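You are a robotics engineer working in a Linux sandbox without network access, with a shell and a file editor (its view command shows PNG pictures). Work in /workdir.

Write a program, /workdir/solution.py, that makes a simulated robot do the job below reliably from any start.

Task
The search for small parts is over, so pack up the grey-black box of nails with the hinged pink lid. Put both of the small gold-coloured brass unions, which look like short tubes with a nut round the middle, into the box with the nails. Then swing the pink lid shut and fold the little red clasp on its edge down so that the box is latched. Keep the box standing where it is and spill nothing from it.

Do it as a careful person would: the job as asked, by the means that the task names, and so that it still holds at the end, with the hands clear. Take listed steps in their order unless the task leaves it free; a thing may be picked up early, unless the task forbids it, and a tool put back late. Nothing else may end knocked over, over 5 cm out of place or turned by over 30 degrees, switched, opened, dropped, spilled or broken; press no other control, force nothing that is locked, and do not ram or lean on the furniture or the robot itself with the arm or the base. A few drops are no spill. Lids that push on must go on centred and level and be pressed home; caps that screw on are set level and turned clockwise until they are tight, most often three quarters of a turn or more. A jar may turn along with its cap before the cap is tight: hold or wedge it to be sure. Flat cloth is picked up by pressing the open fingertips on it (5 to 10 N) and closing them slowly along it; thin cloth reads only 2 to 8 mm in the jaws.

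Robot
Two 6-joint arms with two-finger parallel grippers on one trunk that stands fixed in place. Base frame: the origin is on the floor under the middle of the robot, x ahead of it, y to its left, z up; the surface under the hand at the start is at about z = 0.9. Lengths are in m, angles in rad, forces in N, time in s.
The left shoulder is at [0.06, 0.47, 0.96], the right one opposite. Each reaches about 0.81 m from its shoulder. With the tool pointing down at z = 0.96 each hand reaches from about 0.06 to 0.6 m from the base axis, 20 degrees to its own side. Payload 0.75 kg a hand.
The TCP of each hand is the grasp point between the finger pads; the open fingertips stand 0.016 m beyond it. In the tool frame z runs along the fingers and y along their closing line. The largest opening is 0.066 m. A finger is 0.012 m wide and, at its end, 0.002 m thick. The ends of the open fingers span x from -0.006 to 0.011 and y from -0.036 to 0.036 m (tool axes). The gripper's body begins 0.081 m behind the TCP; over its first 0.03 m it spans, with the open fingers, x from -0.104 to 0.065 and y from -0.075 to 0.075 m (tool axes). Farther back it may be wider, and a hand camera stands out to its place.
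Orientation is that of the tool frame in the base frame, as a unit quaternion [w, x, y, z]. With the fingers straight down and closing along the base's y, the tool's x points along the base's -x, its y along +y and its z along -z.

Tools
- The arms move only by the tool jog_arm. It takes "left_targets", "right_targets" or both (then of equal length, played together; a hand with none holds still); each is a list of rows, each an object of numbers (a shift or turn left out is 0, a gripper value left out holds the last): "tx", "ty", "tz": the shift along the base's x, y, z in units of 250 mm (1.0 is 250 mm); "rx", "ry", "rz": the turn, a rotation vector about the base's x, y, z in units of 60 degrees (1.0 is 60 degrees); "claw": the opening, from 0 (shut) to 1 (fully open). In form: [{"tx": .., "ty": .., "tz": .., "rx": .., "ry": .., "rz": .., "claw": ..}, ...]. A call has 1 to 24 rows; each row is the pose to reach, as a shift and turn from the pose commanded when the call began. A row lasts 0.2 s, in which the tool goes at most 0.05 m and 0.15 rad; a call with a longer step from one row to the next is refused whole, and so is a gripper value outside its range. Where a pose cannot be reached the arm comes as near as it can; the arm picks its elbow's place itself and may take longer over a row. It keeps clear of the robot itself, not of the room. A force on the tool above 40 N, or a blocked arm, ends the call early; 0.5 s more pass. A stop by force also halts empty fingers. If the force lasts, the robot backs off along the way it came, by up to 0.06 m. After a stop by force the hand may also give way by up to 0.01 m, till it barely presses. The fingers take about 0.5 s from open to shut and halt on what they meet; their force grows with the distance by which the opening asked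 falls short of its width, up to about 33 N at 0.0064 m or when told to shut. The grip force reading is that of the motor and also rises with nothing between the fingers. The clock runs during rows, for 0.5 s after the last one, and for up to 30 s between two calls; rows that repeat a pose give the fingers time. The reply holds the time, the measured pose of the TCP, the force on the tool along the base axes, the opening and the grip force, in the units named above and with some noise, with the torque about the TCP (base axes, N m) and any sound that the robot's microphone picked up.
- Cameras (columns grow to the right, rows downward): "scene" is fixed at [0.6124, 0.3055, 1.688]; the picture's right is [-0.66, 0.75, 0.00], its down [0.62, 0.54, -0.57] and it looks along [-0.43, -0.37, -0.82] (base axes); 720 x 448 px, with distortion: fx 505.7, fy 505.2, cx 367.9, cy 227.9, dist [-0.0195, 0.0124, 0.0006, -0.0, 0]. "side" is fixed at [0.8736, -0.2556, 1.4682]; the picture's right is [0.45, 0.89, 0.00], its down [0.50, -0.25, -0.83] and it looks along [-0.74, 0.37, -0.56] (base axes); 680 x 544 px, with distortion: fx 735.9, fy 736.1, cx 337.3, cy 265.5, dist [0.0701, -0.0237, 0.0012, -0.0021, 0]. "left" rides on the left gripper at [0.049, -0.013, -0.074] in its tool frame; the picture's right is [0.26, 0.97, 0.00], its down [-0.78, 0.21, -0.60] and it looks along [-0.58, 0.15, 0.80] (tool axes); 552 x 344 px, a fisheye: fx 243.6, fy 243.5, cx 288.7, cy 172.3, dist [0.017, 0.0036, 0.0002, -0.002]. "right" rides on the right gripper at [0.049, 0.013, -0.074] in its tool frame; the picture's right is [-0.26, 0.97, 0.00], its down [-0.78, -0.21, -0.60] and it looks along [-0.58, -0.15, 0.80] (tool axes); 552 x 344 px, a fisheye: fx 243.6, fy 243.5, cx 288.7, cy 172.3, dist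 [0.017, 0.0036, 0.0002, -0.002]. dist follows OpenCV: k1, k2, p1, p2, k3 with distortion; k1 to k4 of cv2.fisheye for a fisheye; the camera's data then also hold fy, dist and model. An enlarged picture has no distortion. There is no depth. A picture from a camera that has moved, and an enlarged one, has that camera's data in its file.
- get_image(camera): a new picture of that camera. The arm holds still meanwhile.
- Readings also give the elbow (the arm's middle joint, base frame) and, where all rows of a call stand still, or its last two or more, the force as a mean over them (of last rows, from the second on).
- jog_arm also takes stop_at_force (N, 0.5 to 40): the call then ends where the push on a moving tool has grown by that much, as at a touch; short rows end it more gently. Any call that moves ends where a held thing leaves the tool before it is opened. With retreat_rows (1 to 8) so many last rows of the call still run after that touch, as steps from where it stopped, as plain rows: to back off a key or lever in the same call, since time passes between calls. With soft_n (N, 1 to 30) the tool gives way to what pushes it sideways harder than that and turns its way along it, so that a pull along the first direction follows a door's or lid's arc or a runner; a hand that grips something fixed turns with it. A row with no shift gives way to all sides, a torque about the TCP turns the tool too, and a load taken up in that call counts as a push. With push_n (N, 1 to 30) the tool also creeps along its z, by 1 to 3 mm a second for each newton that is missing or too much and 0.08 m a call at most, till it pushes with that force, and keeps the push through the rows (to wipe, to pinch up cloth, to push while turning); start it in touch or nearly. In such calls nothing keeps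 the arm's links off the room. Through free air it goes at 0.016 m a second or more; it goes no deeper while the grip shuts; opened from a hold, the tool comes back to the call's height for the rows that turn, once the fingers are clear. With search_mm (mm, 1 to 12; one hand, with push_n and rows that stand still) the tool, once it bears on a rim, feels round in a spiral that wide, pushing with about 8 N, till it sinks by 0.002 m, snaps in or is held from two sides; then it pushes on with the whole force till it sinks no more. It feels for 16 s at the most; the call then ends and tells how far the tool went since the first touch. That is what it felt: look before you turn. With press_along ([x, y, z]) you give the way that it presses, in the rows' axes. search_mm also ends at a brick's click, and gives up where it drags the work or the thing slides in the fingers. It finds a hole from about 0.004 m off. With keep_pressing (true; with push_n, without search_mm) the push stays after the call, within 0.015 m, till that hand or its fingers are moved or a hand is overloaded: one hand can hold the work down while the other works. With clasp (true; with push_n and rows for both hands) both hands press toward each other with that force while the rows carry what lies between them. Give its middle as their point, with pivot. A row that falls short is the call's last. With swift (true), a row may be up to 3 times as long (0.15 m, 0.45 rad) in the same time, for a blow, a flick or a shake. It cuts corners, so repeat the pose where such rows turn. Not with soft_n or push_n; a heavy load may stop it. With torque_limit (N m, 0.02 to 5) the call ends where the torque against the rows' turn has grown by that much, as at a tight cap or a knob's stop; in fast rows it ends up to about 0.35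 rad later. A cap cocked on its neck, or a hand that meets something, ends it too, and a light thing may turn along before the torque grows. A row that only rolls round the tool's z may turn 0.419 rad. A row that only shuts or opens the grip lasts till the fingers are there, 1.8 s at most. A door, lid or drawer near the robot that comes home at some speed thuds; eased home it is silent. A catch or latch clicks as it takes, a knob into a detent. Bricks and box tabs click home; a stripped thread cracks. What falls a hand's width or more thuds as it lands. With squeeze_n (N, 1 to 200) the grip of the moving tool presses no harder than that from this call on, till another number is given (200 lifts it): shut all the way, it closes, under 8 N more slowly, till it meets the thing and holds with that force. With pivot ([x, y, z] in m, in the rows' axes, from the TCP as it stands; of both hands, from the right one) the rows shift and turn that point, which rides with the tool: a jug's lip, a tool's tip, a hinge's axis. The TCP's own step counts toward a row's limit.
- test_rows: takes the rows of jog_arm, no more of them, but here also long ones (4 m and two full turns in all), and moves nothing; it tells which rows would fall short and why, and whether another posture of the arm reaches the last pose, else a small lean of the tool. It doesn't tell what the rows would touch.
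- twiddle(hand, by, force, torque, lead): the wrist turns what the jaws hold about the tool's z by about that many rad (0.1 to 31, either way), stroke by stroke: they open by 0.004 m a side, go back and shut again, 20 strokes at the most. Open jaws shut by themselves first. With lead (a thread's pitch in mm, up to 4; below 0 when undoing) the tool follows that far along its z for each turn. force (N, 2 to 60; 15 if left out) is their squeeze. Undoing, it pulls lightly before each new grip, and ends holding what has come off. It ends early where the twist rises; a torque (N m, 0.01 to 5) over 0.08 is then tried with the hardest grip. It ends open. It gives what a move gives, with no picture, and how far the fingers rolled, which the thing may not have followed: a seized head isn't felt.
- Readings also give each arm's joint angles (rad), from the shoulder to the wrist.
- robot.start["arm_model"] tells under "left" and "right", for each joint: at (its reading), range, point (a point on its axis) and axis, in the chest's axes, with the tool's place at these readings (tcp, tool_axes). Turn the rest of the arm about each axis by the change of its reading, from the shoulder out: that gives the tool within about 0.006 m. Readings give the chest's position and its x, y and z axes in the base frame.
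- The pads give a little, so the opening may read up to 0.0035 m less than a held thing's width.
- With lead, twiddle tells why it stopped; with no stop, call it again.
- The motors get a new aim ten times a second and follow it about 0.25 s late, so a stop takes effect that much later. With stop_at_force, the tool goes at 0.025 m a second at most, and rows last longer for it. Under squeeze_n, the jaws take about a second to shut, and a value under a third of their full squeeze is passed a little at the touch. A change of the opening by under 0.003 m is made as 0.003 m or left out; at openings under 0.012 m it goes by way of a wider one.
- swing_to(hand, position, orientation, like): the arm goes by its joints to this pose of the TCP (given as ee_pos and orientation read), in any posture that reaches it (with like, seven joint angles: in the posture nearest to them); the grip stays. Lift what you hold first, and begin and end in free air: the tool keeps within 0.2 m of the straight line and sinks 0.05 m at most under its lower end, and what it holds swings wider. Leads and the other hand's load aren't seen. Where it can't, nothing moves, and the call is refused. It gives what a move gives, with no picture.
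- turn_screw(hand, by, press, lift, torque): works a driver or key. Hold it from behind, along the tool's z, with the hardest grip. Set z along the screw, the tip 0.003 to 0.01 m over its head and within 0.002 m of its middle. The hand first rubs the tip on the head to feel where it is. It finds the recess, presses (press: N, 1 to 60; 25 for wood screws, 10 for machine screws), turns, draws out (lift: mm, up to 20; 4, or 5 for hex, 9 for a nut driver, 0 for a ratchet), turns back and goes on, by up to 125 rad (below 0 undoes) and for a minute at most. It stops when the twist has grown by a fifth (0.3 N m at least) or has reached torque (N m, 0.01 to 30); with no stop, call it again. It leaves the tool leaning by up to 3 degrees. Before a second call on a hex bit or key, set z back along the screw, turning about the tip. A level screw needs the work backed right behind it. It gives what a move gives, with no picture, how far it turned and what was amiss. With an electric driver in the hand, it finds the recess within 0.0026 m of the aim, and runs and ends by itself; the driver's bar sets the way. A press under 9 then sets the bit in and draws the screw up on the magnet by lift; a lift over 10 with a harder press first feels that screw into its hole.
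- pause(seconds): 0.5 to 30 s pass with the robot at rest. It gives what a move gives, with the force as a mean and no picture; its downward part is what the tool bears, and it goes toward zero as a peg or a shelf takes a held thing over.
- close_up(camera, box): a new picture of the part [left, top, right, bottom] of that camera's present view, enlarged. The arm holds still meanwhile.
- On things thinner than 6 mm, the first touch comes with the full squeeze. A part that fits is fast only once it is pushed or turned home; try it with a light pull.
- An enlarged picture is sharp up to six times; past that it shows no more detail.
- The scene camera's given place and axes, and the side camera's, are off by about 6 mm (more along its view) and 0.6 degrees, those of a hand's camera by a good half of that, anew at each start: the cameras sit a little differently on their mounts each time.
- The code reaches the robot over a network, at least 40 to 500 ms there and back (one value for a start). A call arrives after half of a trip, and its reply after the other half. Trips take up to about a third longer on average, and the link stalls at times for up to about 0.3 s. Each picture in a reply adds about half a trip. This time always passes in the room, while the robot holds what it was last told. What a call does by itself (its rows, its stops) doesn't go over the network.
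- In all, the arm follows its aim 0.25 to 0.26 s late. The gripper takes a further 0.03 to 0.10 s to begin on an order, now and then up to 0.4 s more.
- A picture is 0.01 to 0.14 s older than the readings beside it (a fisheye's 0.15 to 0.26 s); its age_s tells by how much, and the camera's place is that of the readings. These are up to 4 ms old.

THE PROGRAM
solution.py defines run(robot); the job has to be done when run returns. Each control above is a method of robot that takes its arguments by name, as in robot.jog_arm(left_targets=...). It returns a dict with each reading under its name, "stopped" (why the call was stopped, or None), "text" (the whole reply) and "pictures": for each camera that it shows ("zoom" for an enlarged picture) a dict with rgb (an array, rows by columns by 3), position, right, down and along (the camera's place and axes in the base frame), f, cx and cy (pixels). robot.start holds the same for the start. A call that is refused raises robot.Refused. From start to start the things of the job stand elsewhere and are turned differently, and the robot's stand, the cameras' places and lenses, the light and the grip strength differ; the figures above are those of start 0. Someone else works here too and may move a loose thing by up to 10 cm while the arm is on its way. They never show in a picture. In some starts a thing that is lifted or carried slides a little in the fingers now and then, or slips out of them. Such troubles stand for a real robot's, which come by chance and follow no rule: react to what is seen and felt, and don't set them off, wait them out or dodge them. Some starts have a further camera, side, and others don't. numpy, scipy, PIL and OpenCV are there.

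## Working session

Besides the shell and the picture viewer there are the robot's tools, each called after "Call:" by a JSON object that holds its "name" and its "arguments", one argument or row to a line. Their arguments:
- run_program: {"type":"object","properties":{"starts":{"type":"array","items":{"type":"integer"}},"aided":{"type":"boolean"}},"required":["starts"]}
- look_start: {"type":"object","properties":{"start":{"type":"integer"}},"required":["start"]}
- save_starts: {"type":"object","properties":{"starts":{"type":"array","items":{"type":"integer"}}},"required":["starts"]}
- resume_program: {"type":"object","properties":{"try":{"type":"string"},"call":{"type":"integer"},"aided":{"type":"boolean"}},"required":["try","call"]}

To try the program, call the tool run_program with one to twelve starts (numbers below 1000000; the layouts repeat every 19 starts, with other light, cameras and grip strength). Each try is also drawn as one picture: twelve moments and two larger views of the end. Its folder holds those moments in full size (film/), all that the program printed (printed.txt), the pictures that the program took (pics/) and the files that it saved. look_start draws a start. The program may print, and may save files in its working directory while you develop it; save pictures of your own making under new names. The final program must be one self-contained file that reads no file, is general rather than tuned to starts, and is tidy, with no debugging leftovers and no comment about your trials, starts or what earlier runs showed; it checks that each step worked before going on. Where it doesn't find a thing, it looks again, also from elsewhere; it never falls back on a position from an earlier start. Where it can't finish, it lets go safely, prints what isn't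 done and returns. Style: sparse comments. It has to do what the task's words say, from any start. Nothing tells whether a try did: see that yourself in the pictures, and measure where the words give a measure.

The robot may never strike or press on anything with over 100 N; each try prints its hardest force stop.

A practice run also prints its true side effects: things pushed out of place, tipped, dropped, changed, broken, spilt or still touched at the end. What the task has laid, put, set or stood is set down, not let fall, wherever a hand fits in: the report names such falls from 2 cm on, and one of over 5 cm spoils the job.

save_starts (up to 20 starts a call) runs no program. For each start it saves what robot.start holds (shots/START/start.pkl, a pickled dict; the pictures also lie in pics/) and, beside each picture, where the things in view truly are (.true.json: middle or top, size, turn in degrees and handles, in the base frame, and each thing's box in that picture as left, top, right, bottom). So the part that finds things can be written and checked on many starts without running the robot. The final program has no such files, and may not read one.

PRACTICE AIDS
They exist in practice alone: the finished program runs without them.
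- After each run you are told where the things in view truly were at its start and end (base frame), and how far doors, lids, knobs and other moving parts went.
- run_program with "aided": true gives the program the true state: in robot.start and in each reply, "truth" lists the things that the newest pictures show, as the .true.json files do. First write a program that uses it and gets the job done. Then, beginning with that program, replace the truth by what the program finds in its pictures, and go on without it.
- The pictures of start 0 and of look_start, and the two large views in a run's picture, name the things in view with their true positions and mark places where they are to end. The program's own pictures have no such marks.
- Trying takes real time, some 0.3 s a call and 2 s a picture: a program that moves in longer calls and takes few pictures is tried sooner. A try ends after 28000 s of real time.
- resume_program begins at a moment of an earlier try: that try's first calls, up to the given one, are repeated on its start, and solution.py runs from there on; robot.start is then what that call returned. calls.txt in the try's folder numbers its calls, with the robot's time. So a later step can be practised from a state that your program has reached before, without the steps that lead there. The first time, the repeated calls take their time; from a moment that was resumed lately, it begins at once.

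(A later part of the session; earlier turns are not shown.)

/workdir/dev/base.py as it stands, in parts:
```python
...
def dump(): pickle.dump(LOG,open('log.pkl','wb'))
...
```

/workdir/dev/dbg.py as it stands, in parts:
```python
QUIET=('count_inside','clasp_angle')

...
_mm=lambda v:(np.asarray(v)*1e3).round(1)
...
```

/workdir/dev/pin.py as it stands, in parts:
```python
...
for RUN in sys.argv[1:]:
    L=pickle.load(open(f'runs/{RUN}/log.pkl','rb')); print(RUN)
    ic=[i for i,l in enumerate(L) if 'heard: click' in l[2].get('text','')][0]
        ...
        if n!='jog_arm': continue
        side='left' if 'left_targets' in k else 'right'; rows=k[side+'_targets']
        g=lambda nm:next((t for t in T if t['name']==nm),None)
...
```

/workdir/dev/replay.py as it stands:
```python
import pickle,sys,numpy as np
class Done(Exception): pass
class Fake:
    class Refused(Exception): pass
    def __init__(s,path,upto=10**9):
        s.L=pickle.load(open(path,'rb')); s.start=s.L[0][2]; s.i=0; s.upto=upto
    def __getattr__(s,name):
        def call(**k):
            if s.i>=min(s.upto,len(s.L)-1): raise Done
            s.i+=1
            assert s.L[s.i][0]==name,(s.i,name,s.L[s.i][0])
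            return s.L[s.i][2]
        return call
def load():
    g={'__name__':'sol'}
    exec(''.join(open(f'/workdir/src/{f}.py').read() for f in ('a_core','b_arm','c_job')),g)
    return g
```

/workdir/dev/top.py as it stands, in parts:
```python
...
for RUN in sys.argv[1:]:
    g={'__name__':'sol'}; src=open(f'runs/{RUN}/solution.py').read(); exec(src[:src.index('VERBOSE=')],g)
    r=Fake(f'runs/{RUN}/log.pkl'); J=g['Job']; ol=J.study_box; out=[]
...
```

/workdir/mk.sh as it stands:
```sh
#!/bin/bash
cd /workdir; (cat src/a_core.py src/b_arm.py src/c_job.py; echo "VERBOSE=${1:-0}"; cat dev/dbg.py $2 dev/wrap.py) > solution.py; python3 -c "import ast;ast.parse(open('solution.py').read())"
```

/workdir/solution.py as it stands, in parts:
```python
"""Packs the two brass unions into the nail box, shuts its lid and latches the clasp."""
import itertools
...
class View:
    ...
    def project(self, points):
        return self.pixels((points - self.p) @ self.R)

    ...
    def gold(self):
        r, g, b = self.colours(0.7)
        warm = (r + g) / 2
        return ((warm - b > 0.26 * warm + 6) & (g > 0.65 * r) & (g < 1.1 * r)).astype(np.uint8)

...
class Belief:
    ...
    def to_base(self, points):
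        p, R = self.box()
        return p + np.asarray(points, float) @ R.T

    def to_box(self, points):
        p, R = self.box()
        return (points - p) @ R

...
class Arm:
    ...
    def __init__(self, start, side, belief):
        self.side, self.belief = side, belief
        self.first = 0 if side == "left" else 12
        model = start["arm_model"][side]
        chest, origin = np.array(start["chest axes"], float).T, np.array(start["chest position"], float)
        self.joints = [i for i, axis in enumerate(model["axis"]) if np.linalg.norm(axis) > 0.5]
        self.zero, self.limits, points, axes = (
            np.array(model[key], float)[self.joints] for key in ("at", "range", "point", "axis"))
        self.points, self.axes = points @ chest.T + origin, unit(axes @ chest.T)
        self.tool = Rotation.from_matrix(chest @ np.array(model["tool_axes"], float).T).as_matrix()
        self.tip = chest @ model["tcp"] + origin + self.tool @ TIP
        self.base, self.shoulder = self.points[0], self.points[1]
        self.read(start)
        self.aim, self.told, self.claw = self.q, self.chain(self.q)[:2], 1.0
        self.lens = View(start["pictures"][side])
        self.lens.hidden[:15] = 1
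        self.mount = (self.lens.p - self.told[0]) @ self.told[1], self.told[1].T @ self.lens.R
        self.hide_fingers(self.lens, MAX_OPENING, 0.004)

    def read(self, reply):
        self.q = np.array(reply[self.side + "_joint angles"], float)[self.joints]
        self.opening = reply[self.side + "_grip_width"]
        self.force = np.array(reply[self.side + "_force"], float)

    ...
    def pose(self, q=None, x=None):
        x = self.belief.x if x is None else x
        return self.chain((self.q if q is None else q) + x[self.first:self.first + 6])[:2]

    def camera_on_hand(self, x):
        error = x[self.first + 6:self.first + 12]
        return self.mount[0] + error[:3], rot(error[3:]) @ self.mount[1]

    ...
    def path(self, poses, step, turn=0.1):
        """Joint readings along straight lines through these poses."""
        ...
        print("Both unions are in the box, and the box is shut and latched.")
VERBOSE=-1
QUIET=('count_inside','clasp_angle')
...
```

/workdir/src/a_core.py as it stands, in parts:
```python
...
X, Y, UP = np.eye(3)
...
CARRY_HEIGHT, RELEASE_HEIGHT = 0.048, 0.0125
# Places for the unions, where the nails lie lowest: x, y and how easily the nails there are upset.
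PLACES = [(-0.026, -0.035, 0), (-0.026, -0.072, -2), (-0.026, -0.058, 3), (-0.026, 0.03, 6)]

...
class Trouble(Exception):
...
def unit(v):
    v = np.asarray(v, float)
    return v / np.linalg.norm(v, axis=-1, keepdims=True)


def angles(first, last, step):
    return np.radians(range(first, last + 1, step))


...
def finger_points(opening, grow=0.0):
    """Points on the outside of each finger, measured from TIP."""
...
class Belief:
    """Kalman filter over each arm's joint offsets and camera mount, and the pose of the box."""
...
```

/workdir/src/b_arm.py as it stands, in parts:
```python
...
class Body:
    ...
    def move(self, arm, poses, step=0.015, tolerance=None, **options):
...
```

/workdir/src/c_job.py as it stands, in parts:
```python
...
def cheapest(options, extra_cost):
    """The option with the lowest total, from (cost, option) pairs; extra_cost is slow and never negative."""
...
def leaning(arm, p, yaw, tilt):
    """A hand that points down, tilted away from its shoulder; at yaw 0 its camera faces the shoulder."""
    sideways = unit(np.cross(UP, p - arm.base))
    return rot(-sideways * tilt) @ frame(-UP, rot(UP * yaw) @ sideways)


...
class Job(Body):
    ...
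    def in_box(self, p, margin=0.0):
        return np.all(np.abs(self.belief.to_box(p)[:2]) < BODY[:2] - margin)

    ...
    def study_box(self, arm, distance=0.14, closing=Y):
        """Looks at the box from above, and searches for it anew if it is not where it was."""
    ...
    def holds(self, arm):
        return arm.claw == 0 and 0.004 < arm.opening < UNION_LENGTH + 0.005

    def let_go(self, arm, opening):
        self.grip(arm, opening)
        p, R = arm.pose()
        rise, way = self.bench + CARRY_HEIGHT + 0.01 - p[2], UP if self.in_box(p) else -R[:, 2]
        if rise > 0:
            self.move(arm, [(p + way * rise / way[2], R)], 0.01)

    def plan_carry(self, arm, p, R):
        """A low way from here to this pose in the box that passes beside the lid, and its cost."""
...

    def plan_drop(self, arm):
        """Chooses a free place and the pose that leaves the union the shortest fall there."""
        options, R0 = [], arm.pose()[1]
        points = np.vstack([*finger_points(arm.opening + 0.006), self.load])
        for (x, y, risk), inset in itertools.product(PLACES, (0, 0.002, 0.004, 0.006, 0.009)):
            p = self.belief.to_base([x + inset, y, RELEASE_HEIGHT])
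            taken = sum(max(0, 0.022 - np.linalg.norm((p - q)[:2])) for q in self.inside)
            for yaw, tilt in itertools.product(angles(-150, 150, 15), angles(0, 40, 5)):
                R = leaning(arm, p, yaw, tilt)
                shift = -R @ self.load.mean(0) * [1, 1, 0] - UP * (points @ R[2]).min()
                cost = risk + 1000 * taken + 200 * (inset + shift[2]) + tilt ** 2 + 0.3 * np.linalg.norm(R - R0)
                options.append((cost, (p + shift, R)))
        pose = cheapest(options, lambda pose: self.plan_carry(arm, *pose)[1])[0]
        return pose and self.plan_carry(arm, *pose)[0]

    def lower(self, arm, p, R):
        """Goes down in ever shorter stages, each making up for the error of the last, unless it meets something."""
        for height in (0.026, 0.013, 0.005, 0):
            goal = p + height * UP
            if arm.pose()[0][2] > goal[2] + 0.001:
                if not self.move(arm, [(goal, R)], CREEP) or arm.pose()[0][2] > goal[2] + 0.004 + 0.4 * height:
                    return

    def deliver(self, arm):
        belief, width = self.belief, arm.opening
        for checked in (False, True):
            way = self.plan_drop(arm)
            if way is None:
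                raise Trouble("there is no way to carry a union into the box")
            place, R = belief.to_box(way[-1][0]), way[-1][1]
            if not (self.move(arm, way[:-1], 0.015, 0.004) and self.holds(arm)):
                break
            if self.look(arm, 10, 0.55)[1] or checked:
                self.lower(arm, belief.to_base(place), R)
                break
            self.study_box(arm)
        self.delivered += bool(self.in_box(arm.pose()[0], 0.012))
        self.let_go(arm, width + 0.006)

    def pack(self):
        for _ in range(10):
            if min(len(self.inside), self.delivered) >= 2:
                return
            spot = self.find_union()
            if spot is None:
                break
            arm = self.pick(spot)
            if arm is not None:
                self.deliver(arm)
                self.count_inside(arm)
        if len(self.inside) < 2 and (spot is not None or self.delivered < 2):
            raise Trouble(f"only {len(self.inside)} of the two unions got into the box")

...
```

```bash
cd /workdir && cat > dev/tr.py <<'E'
import sys; sys.path.insert(0,'dev')
from replay import *
import io,contextlib
RUN,a,b=sys.argv[1],int(sys.argv[2]),int(sys.argv[3])
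g={'__name__':'sol'}; src=open(f'runs/{RUN}/solution.py').read(); exec(src[:src.index('VERBOSE=')],g)
r=Fake(f'runs/{RUN}/log.pkl',b); B=g['Body']; old=B.take; out=[]
f=lambda v:str((np.asarray(v)*1e3).round().astype(int).tolist()).replace(' ','')
def take(s,reply):
    x=old(s,reply)
    if r.i>=a:
        k=r.L[r.i][1]; arm=s.arms['left_targets' not in k]; p,R=arm.pose()
        U=[t for t in reply.get('truth',[]) if 'union' in t['name']]; u=min(U,key=lambda t:np.linalg.norm(t['centre']-p),default=None)
        out.append(f"{r.i} {arm.side[0]} {f(s.belief.to_box(p))} t{np.degrees(np.arccos(-R[2,2])):.0f} w{arm.opening*1e3:.1f} Fz{arm.force[2]:.0f} "+(f"U{f(s.belief.to_box(np.array(u['centre'])))} y{u['yaw']:.0f} tool{f((u['centre']-p)@R)}" if u else '')+(f" load{f(s.load.mean(0))}" if s.load is not None else ''))
    return x
B.take=take
try:
    with contextlib.redirect_stdout(io.StringIO()): g['run'](r)
except Done: pass
print('\n'.join(out))
E
python3 dev/tr.py 053_start129 54 77
```

```text
54 r [154,-136,51] t35 w35.0 Fz6 U[150,-112,4] y111 tool[7,-5,52] load[0,0,-5]
56 r [156,-140,110] t27 w35.0 Fz6 U[150,-112,4] y111 tool[21,12,107] load[0,0,-5]
57 r [151,-139,48] t25 w35.0 Fz2 U[150,-112,4] y111 tool[-6,-4,52] load[0,0,-5]
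59 r [149,-123,20] t25 w35.0 Fz7 U[150,-112,4] y111 tool[-3,-3,20] load[0,0,-4]
60 r [147,-116,3] t25 w35.0 Fz6 U[150,-112,4] y111 tool[-4,-4,1] load[0,0,-4]
61 r [147,-115,-2] t25 w35.0 Fz5 U[150,-112,4] y111 tool[-4,-4,-4] load[0,0,-4]
62 r [147,-115,-4] t25 w35.0 Fz6 U[150,-112,4] y111 tool[-6,-4,-6] load[0,0,-4]
63 r [147,-116,-6] t25 w35.0 Fz8 U[150,-112,4] y111 tool[-7,-4,-8] load[0,0,-4]
64 r [147,-115,-6] t25 w35.0 Fz15 U[150,-112,4] y111 tool[-7,-3,-7] load[0,0,-4]
65 r [147,-115,-6] t25 w13.1 Fz12 U[148,-111,4] y102 tool[-8,-2,-6] load[0,0,-4]
66 r [155,-132,41] t25 w13.1 Fz-10 U[160,-128,44] y102 tool[-4,-5,-1] load[0,0,-4]
67 r [157,-133,50] t25 w13.1 Fz-7 U[161,-128,52] y101 tool[-5,-4,-1] load[0,0,-4]
68 r [-25,-37,51] t3 w12.9 Fz-4 U[-10,-37,49] y11 tool[-15,-3,2] load[0,0,-4]
69 r [-24,-34,47] t1 w12.9 Fz3 U[-8,-34,45] y11 tool[-15,-3,2] load[0,0,-4]
71 r [-23,-35,42] t0 w12.9 Fz3 U[-8,-36,39] y12 tool[-14,-4,3] load[0,0,-4]
72 r [-24,-37,28] t0 w12.9 Fz4 U[-9,-37,24] y11 tool[-15,-3,3] load[0,0,-4]
73 r [-24,-34,25] t1 w12.9 Fz8 U[-9,-34,22] y12 tool[-15,-3,3] load[0,0,-4]
74 r [-23,-35,18] t0 w11.6 Fz5 U[-7,-36,13] y12 tool[-15,-4,4] load[0,0,-4]
75 r [-23,-35,16] t0 w19.6 Fz6 U[-8,-36,13] y14 tool[-14,-4,3] load[0,0,-4]
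76 r [-23,-35,53] t0 w19.6 Fz-9 U[-8,-36,13] y14 tool[-14,-4,40] load[0,0,-4]
77 r [-52,-51,150] t36 w65.7 Fz6 U[-19,-72,12] y-174 tool[29,-84,111] load[0,0,-4]
```

```bash
cd /workdir && cat > dev/held.py <<'E'
# collect the look before each lowering, with the true offset of the union in the tool frame
import sys; sys.path.insert(0,'dev')
from replay import *
import io,contextlib
out=[]
for RUN in sys.argv[2:]:
    g={'__name__':'sol'}; src=open(f'runs/{RUN}/solution.py').read(); exec(src[:src.index('VERBOSE=')],g)
    r=Fake(f'runs/{RUN}/log.pkl'); J=g['Job']; old=J.look
    def look(s,arm,least=30,share=0.78):
        v,f=old(s,arm,least,share)
        if least==10:
            p,R=arm.pose(); T=r.L[r.i][2]['truth']; U=[t for t in T if 'union' in t['name']]; u=min(U,key=lambda t:np.linalg.norm(t['centre']-p))
            b=[t for t in T if t['name']=='nail box'][0]; c=s.belief.to_base(np.array(u['centre'])-[*b['centre'][:2],0.9])
            out.append(dict(run=RUN,side=arm.side,pic=r.L[r.i][2]['pictures'][arm.side],gains=s.gains[arm.side],cam=arm.camera_on_hand(s.belief.x),load=s.load,true=(c-p)@R,opening=arm.opening))
            if sum(o['run']==RUN for o in out)==2: raise Done
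        return v,f
    J.look=look
    try:
        with contextlib.redirect_stdout(io.StringIO()): g['run'](r)
    except Done: pass
pickle.dump(out,open(sys.argv[1],'wb'))
E
(python3 dev/held.py dev/heldA.pkl $(ls runs | grep ^050_) &  python3 dev/held.py dev/heldB.pkl $(ls runs | grep ^053_); wait)
cat > dev/held2.py <<'E'
import sys; sys.path.insert(0,'dev')
from replay import *
import cv2
g=load(); globals().update(g)
D=pickle.load(open('dev/heldA.pkl','rb'))+pickle.load(open('dev/heldB.pkl','rb')); tiles=[]
for d in D:
    v=View(d['pic'],d['gains']); v.p,v.R=d['cam']; c=v.project(np.array([0,0,-0.004])).astype(int); k=2
    im=cv2.resize(v.rgb.astype(np.uint8),None,fx=k,fy=k,interpolation=cv2.INTER_CUBIC)
    cs,_=cv2.findContours(cv2.resize(v.gold(),None,fx=k,fy=k,interpolation=cv2.INTER_NEAREST),0,1); cv2.drawContours(im,cs,-1,(0,255,255),1)
    for p,col in ((d['load'].mean(0),(255,0,0)),(d['true'],(0,255,0)),(d['load'][:6].mean(0),(255,0,255)),(d['load'][6:].mean(0),(255,0,255))): cv2.circle(im,(v.project(p)*k).astype(int),2,col,-1)
    t=im[(c[1]-62)*k:(c[1]+58)*k,(c[0]-45)*k:(c[0]+45)*k].copy(); cv2.putText(t,d['run'][1:3]+d['run'][9:]+d['side'][0],(2,12),0,0.45,(255,255,255)); tiles.append(t)
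cv2.imwrite('v/a.png',np.vstack([np.hstack(tiles[i:i+8]) for i in range(0,24,8)])[...,::-1])
E
python3 dev/held2.py; ls -la v/a.png
```

```text
-rw-r--r-- 1 agent agent 1951289 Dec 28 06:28 v/a.png
Traceback (most recent call last):
  File "/workdir/dev/held.py", line 19, in <module>
    with contextlib.redirect_stdout(io.StringIO()): g['run'](r)
                                                    ~~~~~~~~^^^
  File "<string>", line 1197, in run
  File "<string>", line 1187, in achieve
  File "<string>", line 1179, in attempt
  File "<string>", line 1032, in pack
  File "<string>", line 1014, in deliver
  File "<string>", line 629, in move
  File "<string>", line 616, in follow
  File "<string>", line 604, in drive
  File "/workdir/dev/replay.py", line 11, in call
    assert s.L[s.i][0]==name,(s.i,name,s.L[s.i][0])
           ^^^^^^^^^^^^^^^^^
AssertionError: (33, 'jog_arm', 'get_image')
Traceback (most recent call last):
  File "/workdir/dev/held2.py", line 5, in <module>
    D=pickle.load(open('dev/heldA.pkl','rb'))+pickle.load(open('dev/heldB.pkl','rb')); tiles=[]
                  ~~~~^^^^^^^^^^^^^^^^^^^^^^
FileNotFoundError: [Errno 2] No such file or directory: 'dev/heldA.pkl'
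```

```bash
cd /workdir && sed -i 's/    except Done: pass/    except (Done,AssertionError) as e: print(RUN,repr(e))/' dev/held.py && python3 dev/held.py dev/heldA.pkl $(ls runs | grep ^050_) && sed -i 's/^cv2.imwrite/tiles+=[tiles[0]*0]*(24-len(tiles))\ncv2.imwrite/' dev/held2.py && python3 dev/held2.py; ls -la v/a.png
```

```text
050_start114 Done()
050_start118 AssertionError((33, 'jog_arm', 'get_image'))
050_start124 AssertionError((33, 'jog_arm', 'get_image'))
050_start127 AssertionError((35, 'jog_arm', 'get_image'))
050_start130 AssertionError((59, 'jog_arm', 'get_image'))
050_start132 AssertionError((32, 'jog_arm', 'get_image'))
-rw-r--r-- 1 agent agent 992004 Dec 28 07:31 v/a.png
```

View /workdir/v/a.png

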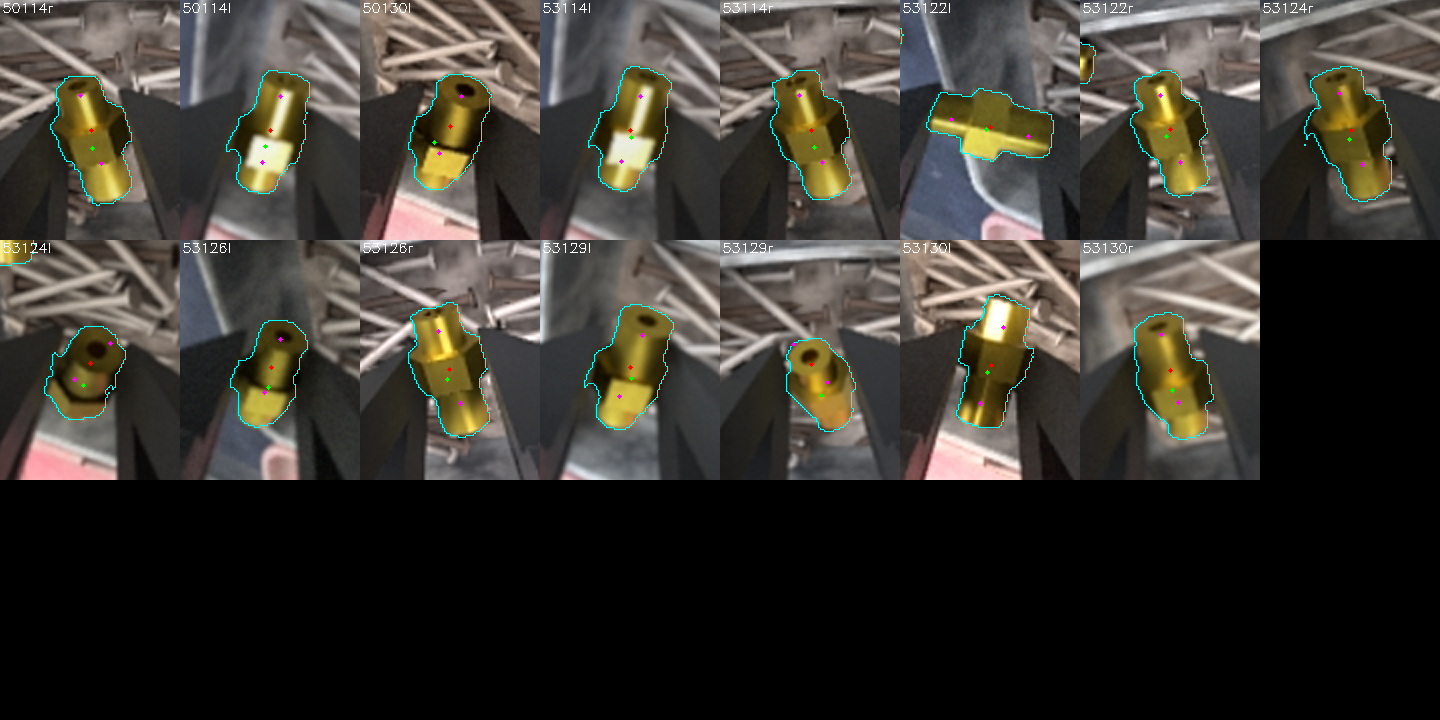

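```bash
cd /workdir && python3 - <<'E'
s=open('src/c_job.py').read()
old=s[s.index('    def deliver(self, arm):'):s.index('    def pack(self):')]
new='''    def load_has_slid(self, arm, view):
        """Looks whether the union has slid along its length in the fingers, and takes that in."""
        view.p, view.R = arm.camera_on_hand(self.belief.x)
        _, _, stats, centres = cv2.connectedComponentsWithStats(view.gold())
        slides = np.linspace(-0.012, 0.012, 25)[:, None] * unit(self.load[-1] - self.load[5])
        misses = np.linalg.norm(view.project(self.load.mean(0) + slides)[:, None] - centres[1:], axis=2)
        miss = np.min(misses, 1, initial=12, where=stats[1:, 4] > 300)
        slide = slides[np.argmin(np.hypot(miss / 2, np.linalg.norm(slides, axis=1) / 0.005))]
        self.load = self.load + slide
        return np.linalg.norm(slide) > 0.0025

    def deliver(self, arm):
        belief, width = self.belief, arm.opening
        for last_try in (False, False, True):
            way = self.plan_drop(arm)
            if way is None:
                raise Trouble("there is no way to carry a union into the box")
            place, R = belief.to_box(way[-1][0]), way[-1][1]
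            if not (self.move(arm, way[:-1], 0.015, 0.004) and self.holds(arm)):
                break
            view, found = self.look(arm, 10, 0.55)
            if last_try or found and not self.load_has_slid(arm, view):
                self.lower(arm, belief.to_base(place), R)
                break
            if not found:
                self.study_box(arm)
        self.delivered += bool(self.in_box(arm.pose()[0], 0.012))
        self.let_go(arm, width + 0.006)

'''
open('src/c_job.py','w').write(s.replace(old,new))
E
cat > dev/held3.py <<'E'
import sys; sys.path.insert(0,'dev')
from replay import *
g=load(); globals().update(g)
D=pickle.load(open('dev/heldA.pkl','rb'))+pickle.load(open('dev/heldB.pkl','rb'))
for d in D:
    class A: camera_on_hand=staticmethod(lambda x:d['cam'])
    j=Job.__new__(Job); j.belief=Belief(); j.load=d['load']; ax=unit(j.load[-1]-j.load[5])
    r=j.load_has_slid(A,View(d['pic'],d['gains'])); r2=j.load_has_slid(A,View(d['pic'],d['gains']))
    print(d['run'],d['side'][0],r,r2,'est %.0f true %.0f'%((j.load-d['load'])[0]@ax*1e3,(d['true']-d['load'].mean(0))@ax*1e3),((d['true']-j.load.mean(0))*1e3).round())
E
python3 dev/held3.py
```

```text
050_start114 r False False est 2 true 4 [-2. -1. -1.]
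050_start114 l False False est 0 true -3 [-3. -0. -2.]
050_start130 l False False est -1 true -4 [-3. -2. -1.]
053_start114 l False False est 1 true -0 [-1.  0. -3.]
053_start114 r False False est 1 true 3 [-2. -0. -2.]
053_start122 l False False est 0 true -0 [-2. -0.  2.]
053_start122 r False False est 0 true -1 [-1. -1. -1.]
053_start124 r False False est 0 true -2 [-2. -1. -0.]
053_start124 l True False est 4 true 8 [-4.  1.  2.]
053_start126 l False False est -2 true -4 [-3.  1. -1.]
053_start126 r False False est 0 true -2 [-2. -1. -0.]
053_start129 l False False est 0 true -1 [-2.  1. -1.]
053_start129 r True False est -6 true -11 [-5. -2.  1.]
053_start130 l False False est 0 true -1 [-1. -0. -1.]
053_start130 r False False est -1 true -5 [-4. -1. -1.]
```

```bash
cd /workdir && python3 - <<'E'
s=open('src/a_core.py').read()
s=s.replace("PLACES = [(-0.026, -0.035, 0), (-0.026, -0.072, -2), (-0.026, -0.058, 3), (-0.026, 0.03, 6)]","PLACES = [(-0.026, -0.072, 0), (-0.026, -0.035, 0), (-0.026, 0.03, 8), (-0.026, 0.072, 10)]")
open('src/a_core.py','w').write(s)
s=open('src/c_job.py').read()
old=s[s.index('    def plan_drop(self, arm):'):s.index('    def lower(self, arm, p, R):')]
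new='''    def plan_drop(self, arm):
        """Chooses a free place and the pose that leaves the union the shortest fall there."""
        options, R0 = [], arm.pose()[1]
        points = np.vstack([*finger_points(arm.opening + 0.006), self.load])
        for (x, y, risk), inset in itertools.product(PLACES, (0, 0.002, 0.004, 0.006, 0.009, 0.014)):
            p = self.belief.to_base([x + inset, y, RELEASE_HEIGHT])
            taken = sum(max(0, 0.022 - np.linalg.norm((p - q)[:2])) for q in self.inside)
            cost = risk + 1000 * taken + 200 * inset + 30 * np.linalg.norm(p - arm.shoulder)
            for yaw, tilt in itertools.product(angles(-150, 150, 15), angles(0, 40, 5)):
                R = leaning(arm, p, yaw, tilt)
                middle = R @ self.load.mean(0)
                height = middle[2] - (points @ R[2]).min()
                pose = p + height * UP - middle, R
                options.append((cost + 200 * height + tilt ** 2 + 0.3 * np.linalg.norm(R - R0), pose))
        pose = cheapest(options, lambda pose: self.plan_carry(arm, *pose)[1])[0]
        return pose and self.plan_carry(arm, *pose)[0]

'''
open('src/c_job.py','w').write(s.replace(old,new))
E
sed -i 's/key=lambda u:-u\[.centre.\]\[1\])/key=lambda u:u["centre"][1]*(-1)**n)/' dev/plandrop.py; time python3 dev/plandrop.py
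```

```text
0 0.36,-0.03 | l pick0 op35 U[-22,-35,23] yaw180 dip12 t25 room5 2.7s | r pick0 op35 U[-24,-72,18] yaw8 dip0 t0 room4 0.9s
1 0.36,-0.03 | r pick0 op35 U[-24,-72,18] yaw8 dip0 t0 room4 1.3s | l pick5 op35 U[-22,-35,22] yaw2 dip17 t25 room5 2.0s
2 0.36,-0.03 | l pick15 op35 U[-22,-35,22] yaw6 dip26 t25 room5 1.9s | r pick0 op35 U[-24,-72,18] yaw8 dip0 t0 room4 0.8s
3 0.36,-0.03 | r pick0 op35 U[-24,-72,18] yaw8 dip0 t0 room4 1.5s | l pick10 op35 U[-22,-35,22] yaw176 dip3 t25 room5 2.2s
4 0.41,-0.08 | l pick0 op35 U[-20,-35,24] yaw170 dip24 t35 room4 3.5s | r pick0 op35 U[-24,-72,18] yaw179 dip0 t0 room4 0.9s
5 0.36,-0.03 | r pick0 op35 U[-24,-72,18] yaw8 dip0 t0 room4 1.7s | l pick0 op35 U[-22,-35,23] yaw180 dip12 t25 room5 2.0s
6 0.36,-0.03 | l pick0 op35 U[-22,-35,23] yaw180 dip12 t25 room5 2.8s | r pick10 op35 U[-24,-72,19] yaw8 dip10 t0 room4 0.9s
7 0.36,-0.03 | r pick0 op35 U[-24,-72,18] yaw8 dip0 t0 room4 1.7s | l pick7 op35 U[-22,-35,21] yaw180 dip12 t25 room5 1.8s
8 0.36,-0.08 | l pick0 op35 U[-20,-35,24] yaw166 dip24 t35 room5 3.3s | r pick0 op35 U[-24,-72,18] yaw4 dip0 t0 room4 0.9s
9 0.36,-0.03 | r pick5 op35 U[-24,-72,18] yaw8 dip5 t0 room4 2.0s | l pick0 op35 U[-22,-35,23] yaw180 dip12 t25 room5 2.0s
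10 0.41,-0.08 | l pick35 op35 U[-22,-35,22] yaw144 dip3 t35 room4 3.6s | r pick0 op35 U[-24,-72,18] yaw179 dip0 t0 room5 0.7s
11 0.36,-0.03 | r pick0 op35 U[-24,-72,18] yaw8 dip0 t0 room4 1.8s | l pick0 op35 U[-22,-35,23] yaw180 dip12 t25 room5 1.9s
12 0.36,-0.08 | l pick10 op35 U[-17,-35,23] yaw162 dip15 t35 room6 3.2s | r pick5 op35 U[-24,-72,18] yaw4 dip5 t0 room4 0.9s
13 0.36,-0.03 | r pick0 op35 U[-24,-72,18] yaw8 dip0 t0 room4 1.6s | l pick0 op35 U[-22,-35,23] yaw180 dip12 t25 room5 1.9s
14 0.36,-0.03 | l pick0 op35 U[-22,-35,23] yaw180 dip12 t25 room5 2.2s | r pick0 op35 U[-24,-72,18] yaw8 dip0 t0 room4 0.8s
15 0.36,-0.03 | r pick40 op35 U[-26,-72,21] yaw173 dip40 t0 room5 2.1s | l pick15 op35 U[-22,-35,22] yaw174 dip2 t25 room5 2.0s
16 0.41,-0.08 | l pick15 op35 U[-20,-35,23] yaw163 dip10 t35 room4 3.1s | r pick0 op35 U[-24,-72,18] yaw179 dip0 t0 room5 0.8s
17 0.36,-0.03 | r pick0 op35 U[-24,-72,18] yaw8 dip0 t0 room4 1.7s | l pick0 op35 U[-22,-35,23] yaw180 dip12 t25 room5 2.5s
18 0.41,-0.08 | l pick35 op35 U[-22,-35,22] yaw155 dip8 t35 room4 3.7s | r pick0 op35 U[-24,-72,18] yaw179 dip0 t0 room4 0.8s
real	1m21.725s
user	1m21.130s
sys	0m0.549s
```

```bash
cd /workdir && rm -rf src_bak4 && cp -r src src_bak4 && cat >> dev/dbg.py <<'E'
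_lhs=Job.load_has_slid
def _lh(s,arm,view):
    a=s.load.mean(0); r=_lhs(s,arm,view)
    if r: print('   slid',_mm(s.load.mean(0)-a))
    return r
Job.load_has_slid=_lh
E
sed -i "s/^QUIET=('count_inside','clasp_angle')$/QUIET=('clasp_angle',)/" dev/dbg.py && ./mk.sh -1
```

```text
(no output)
```

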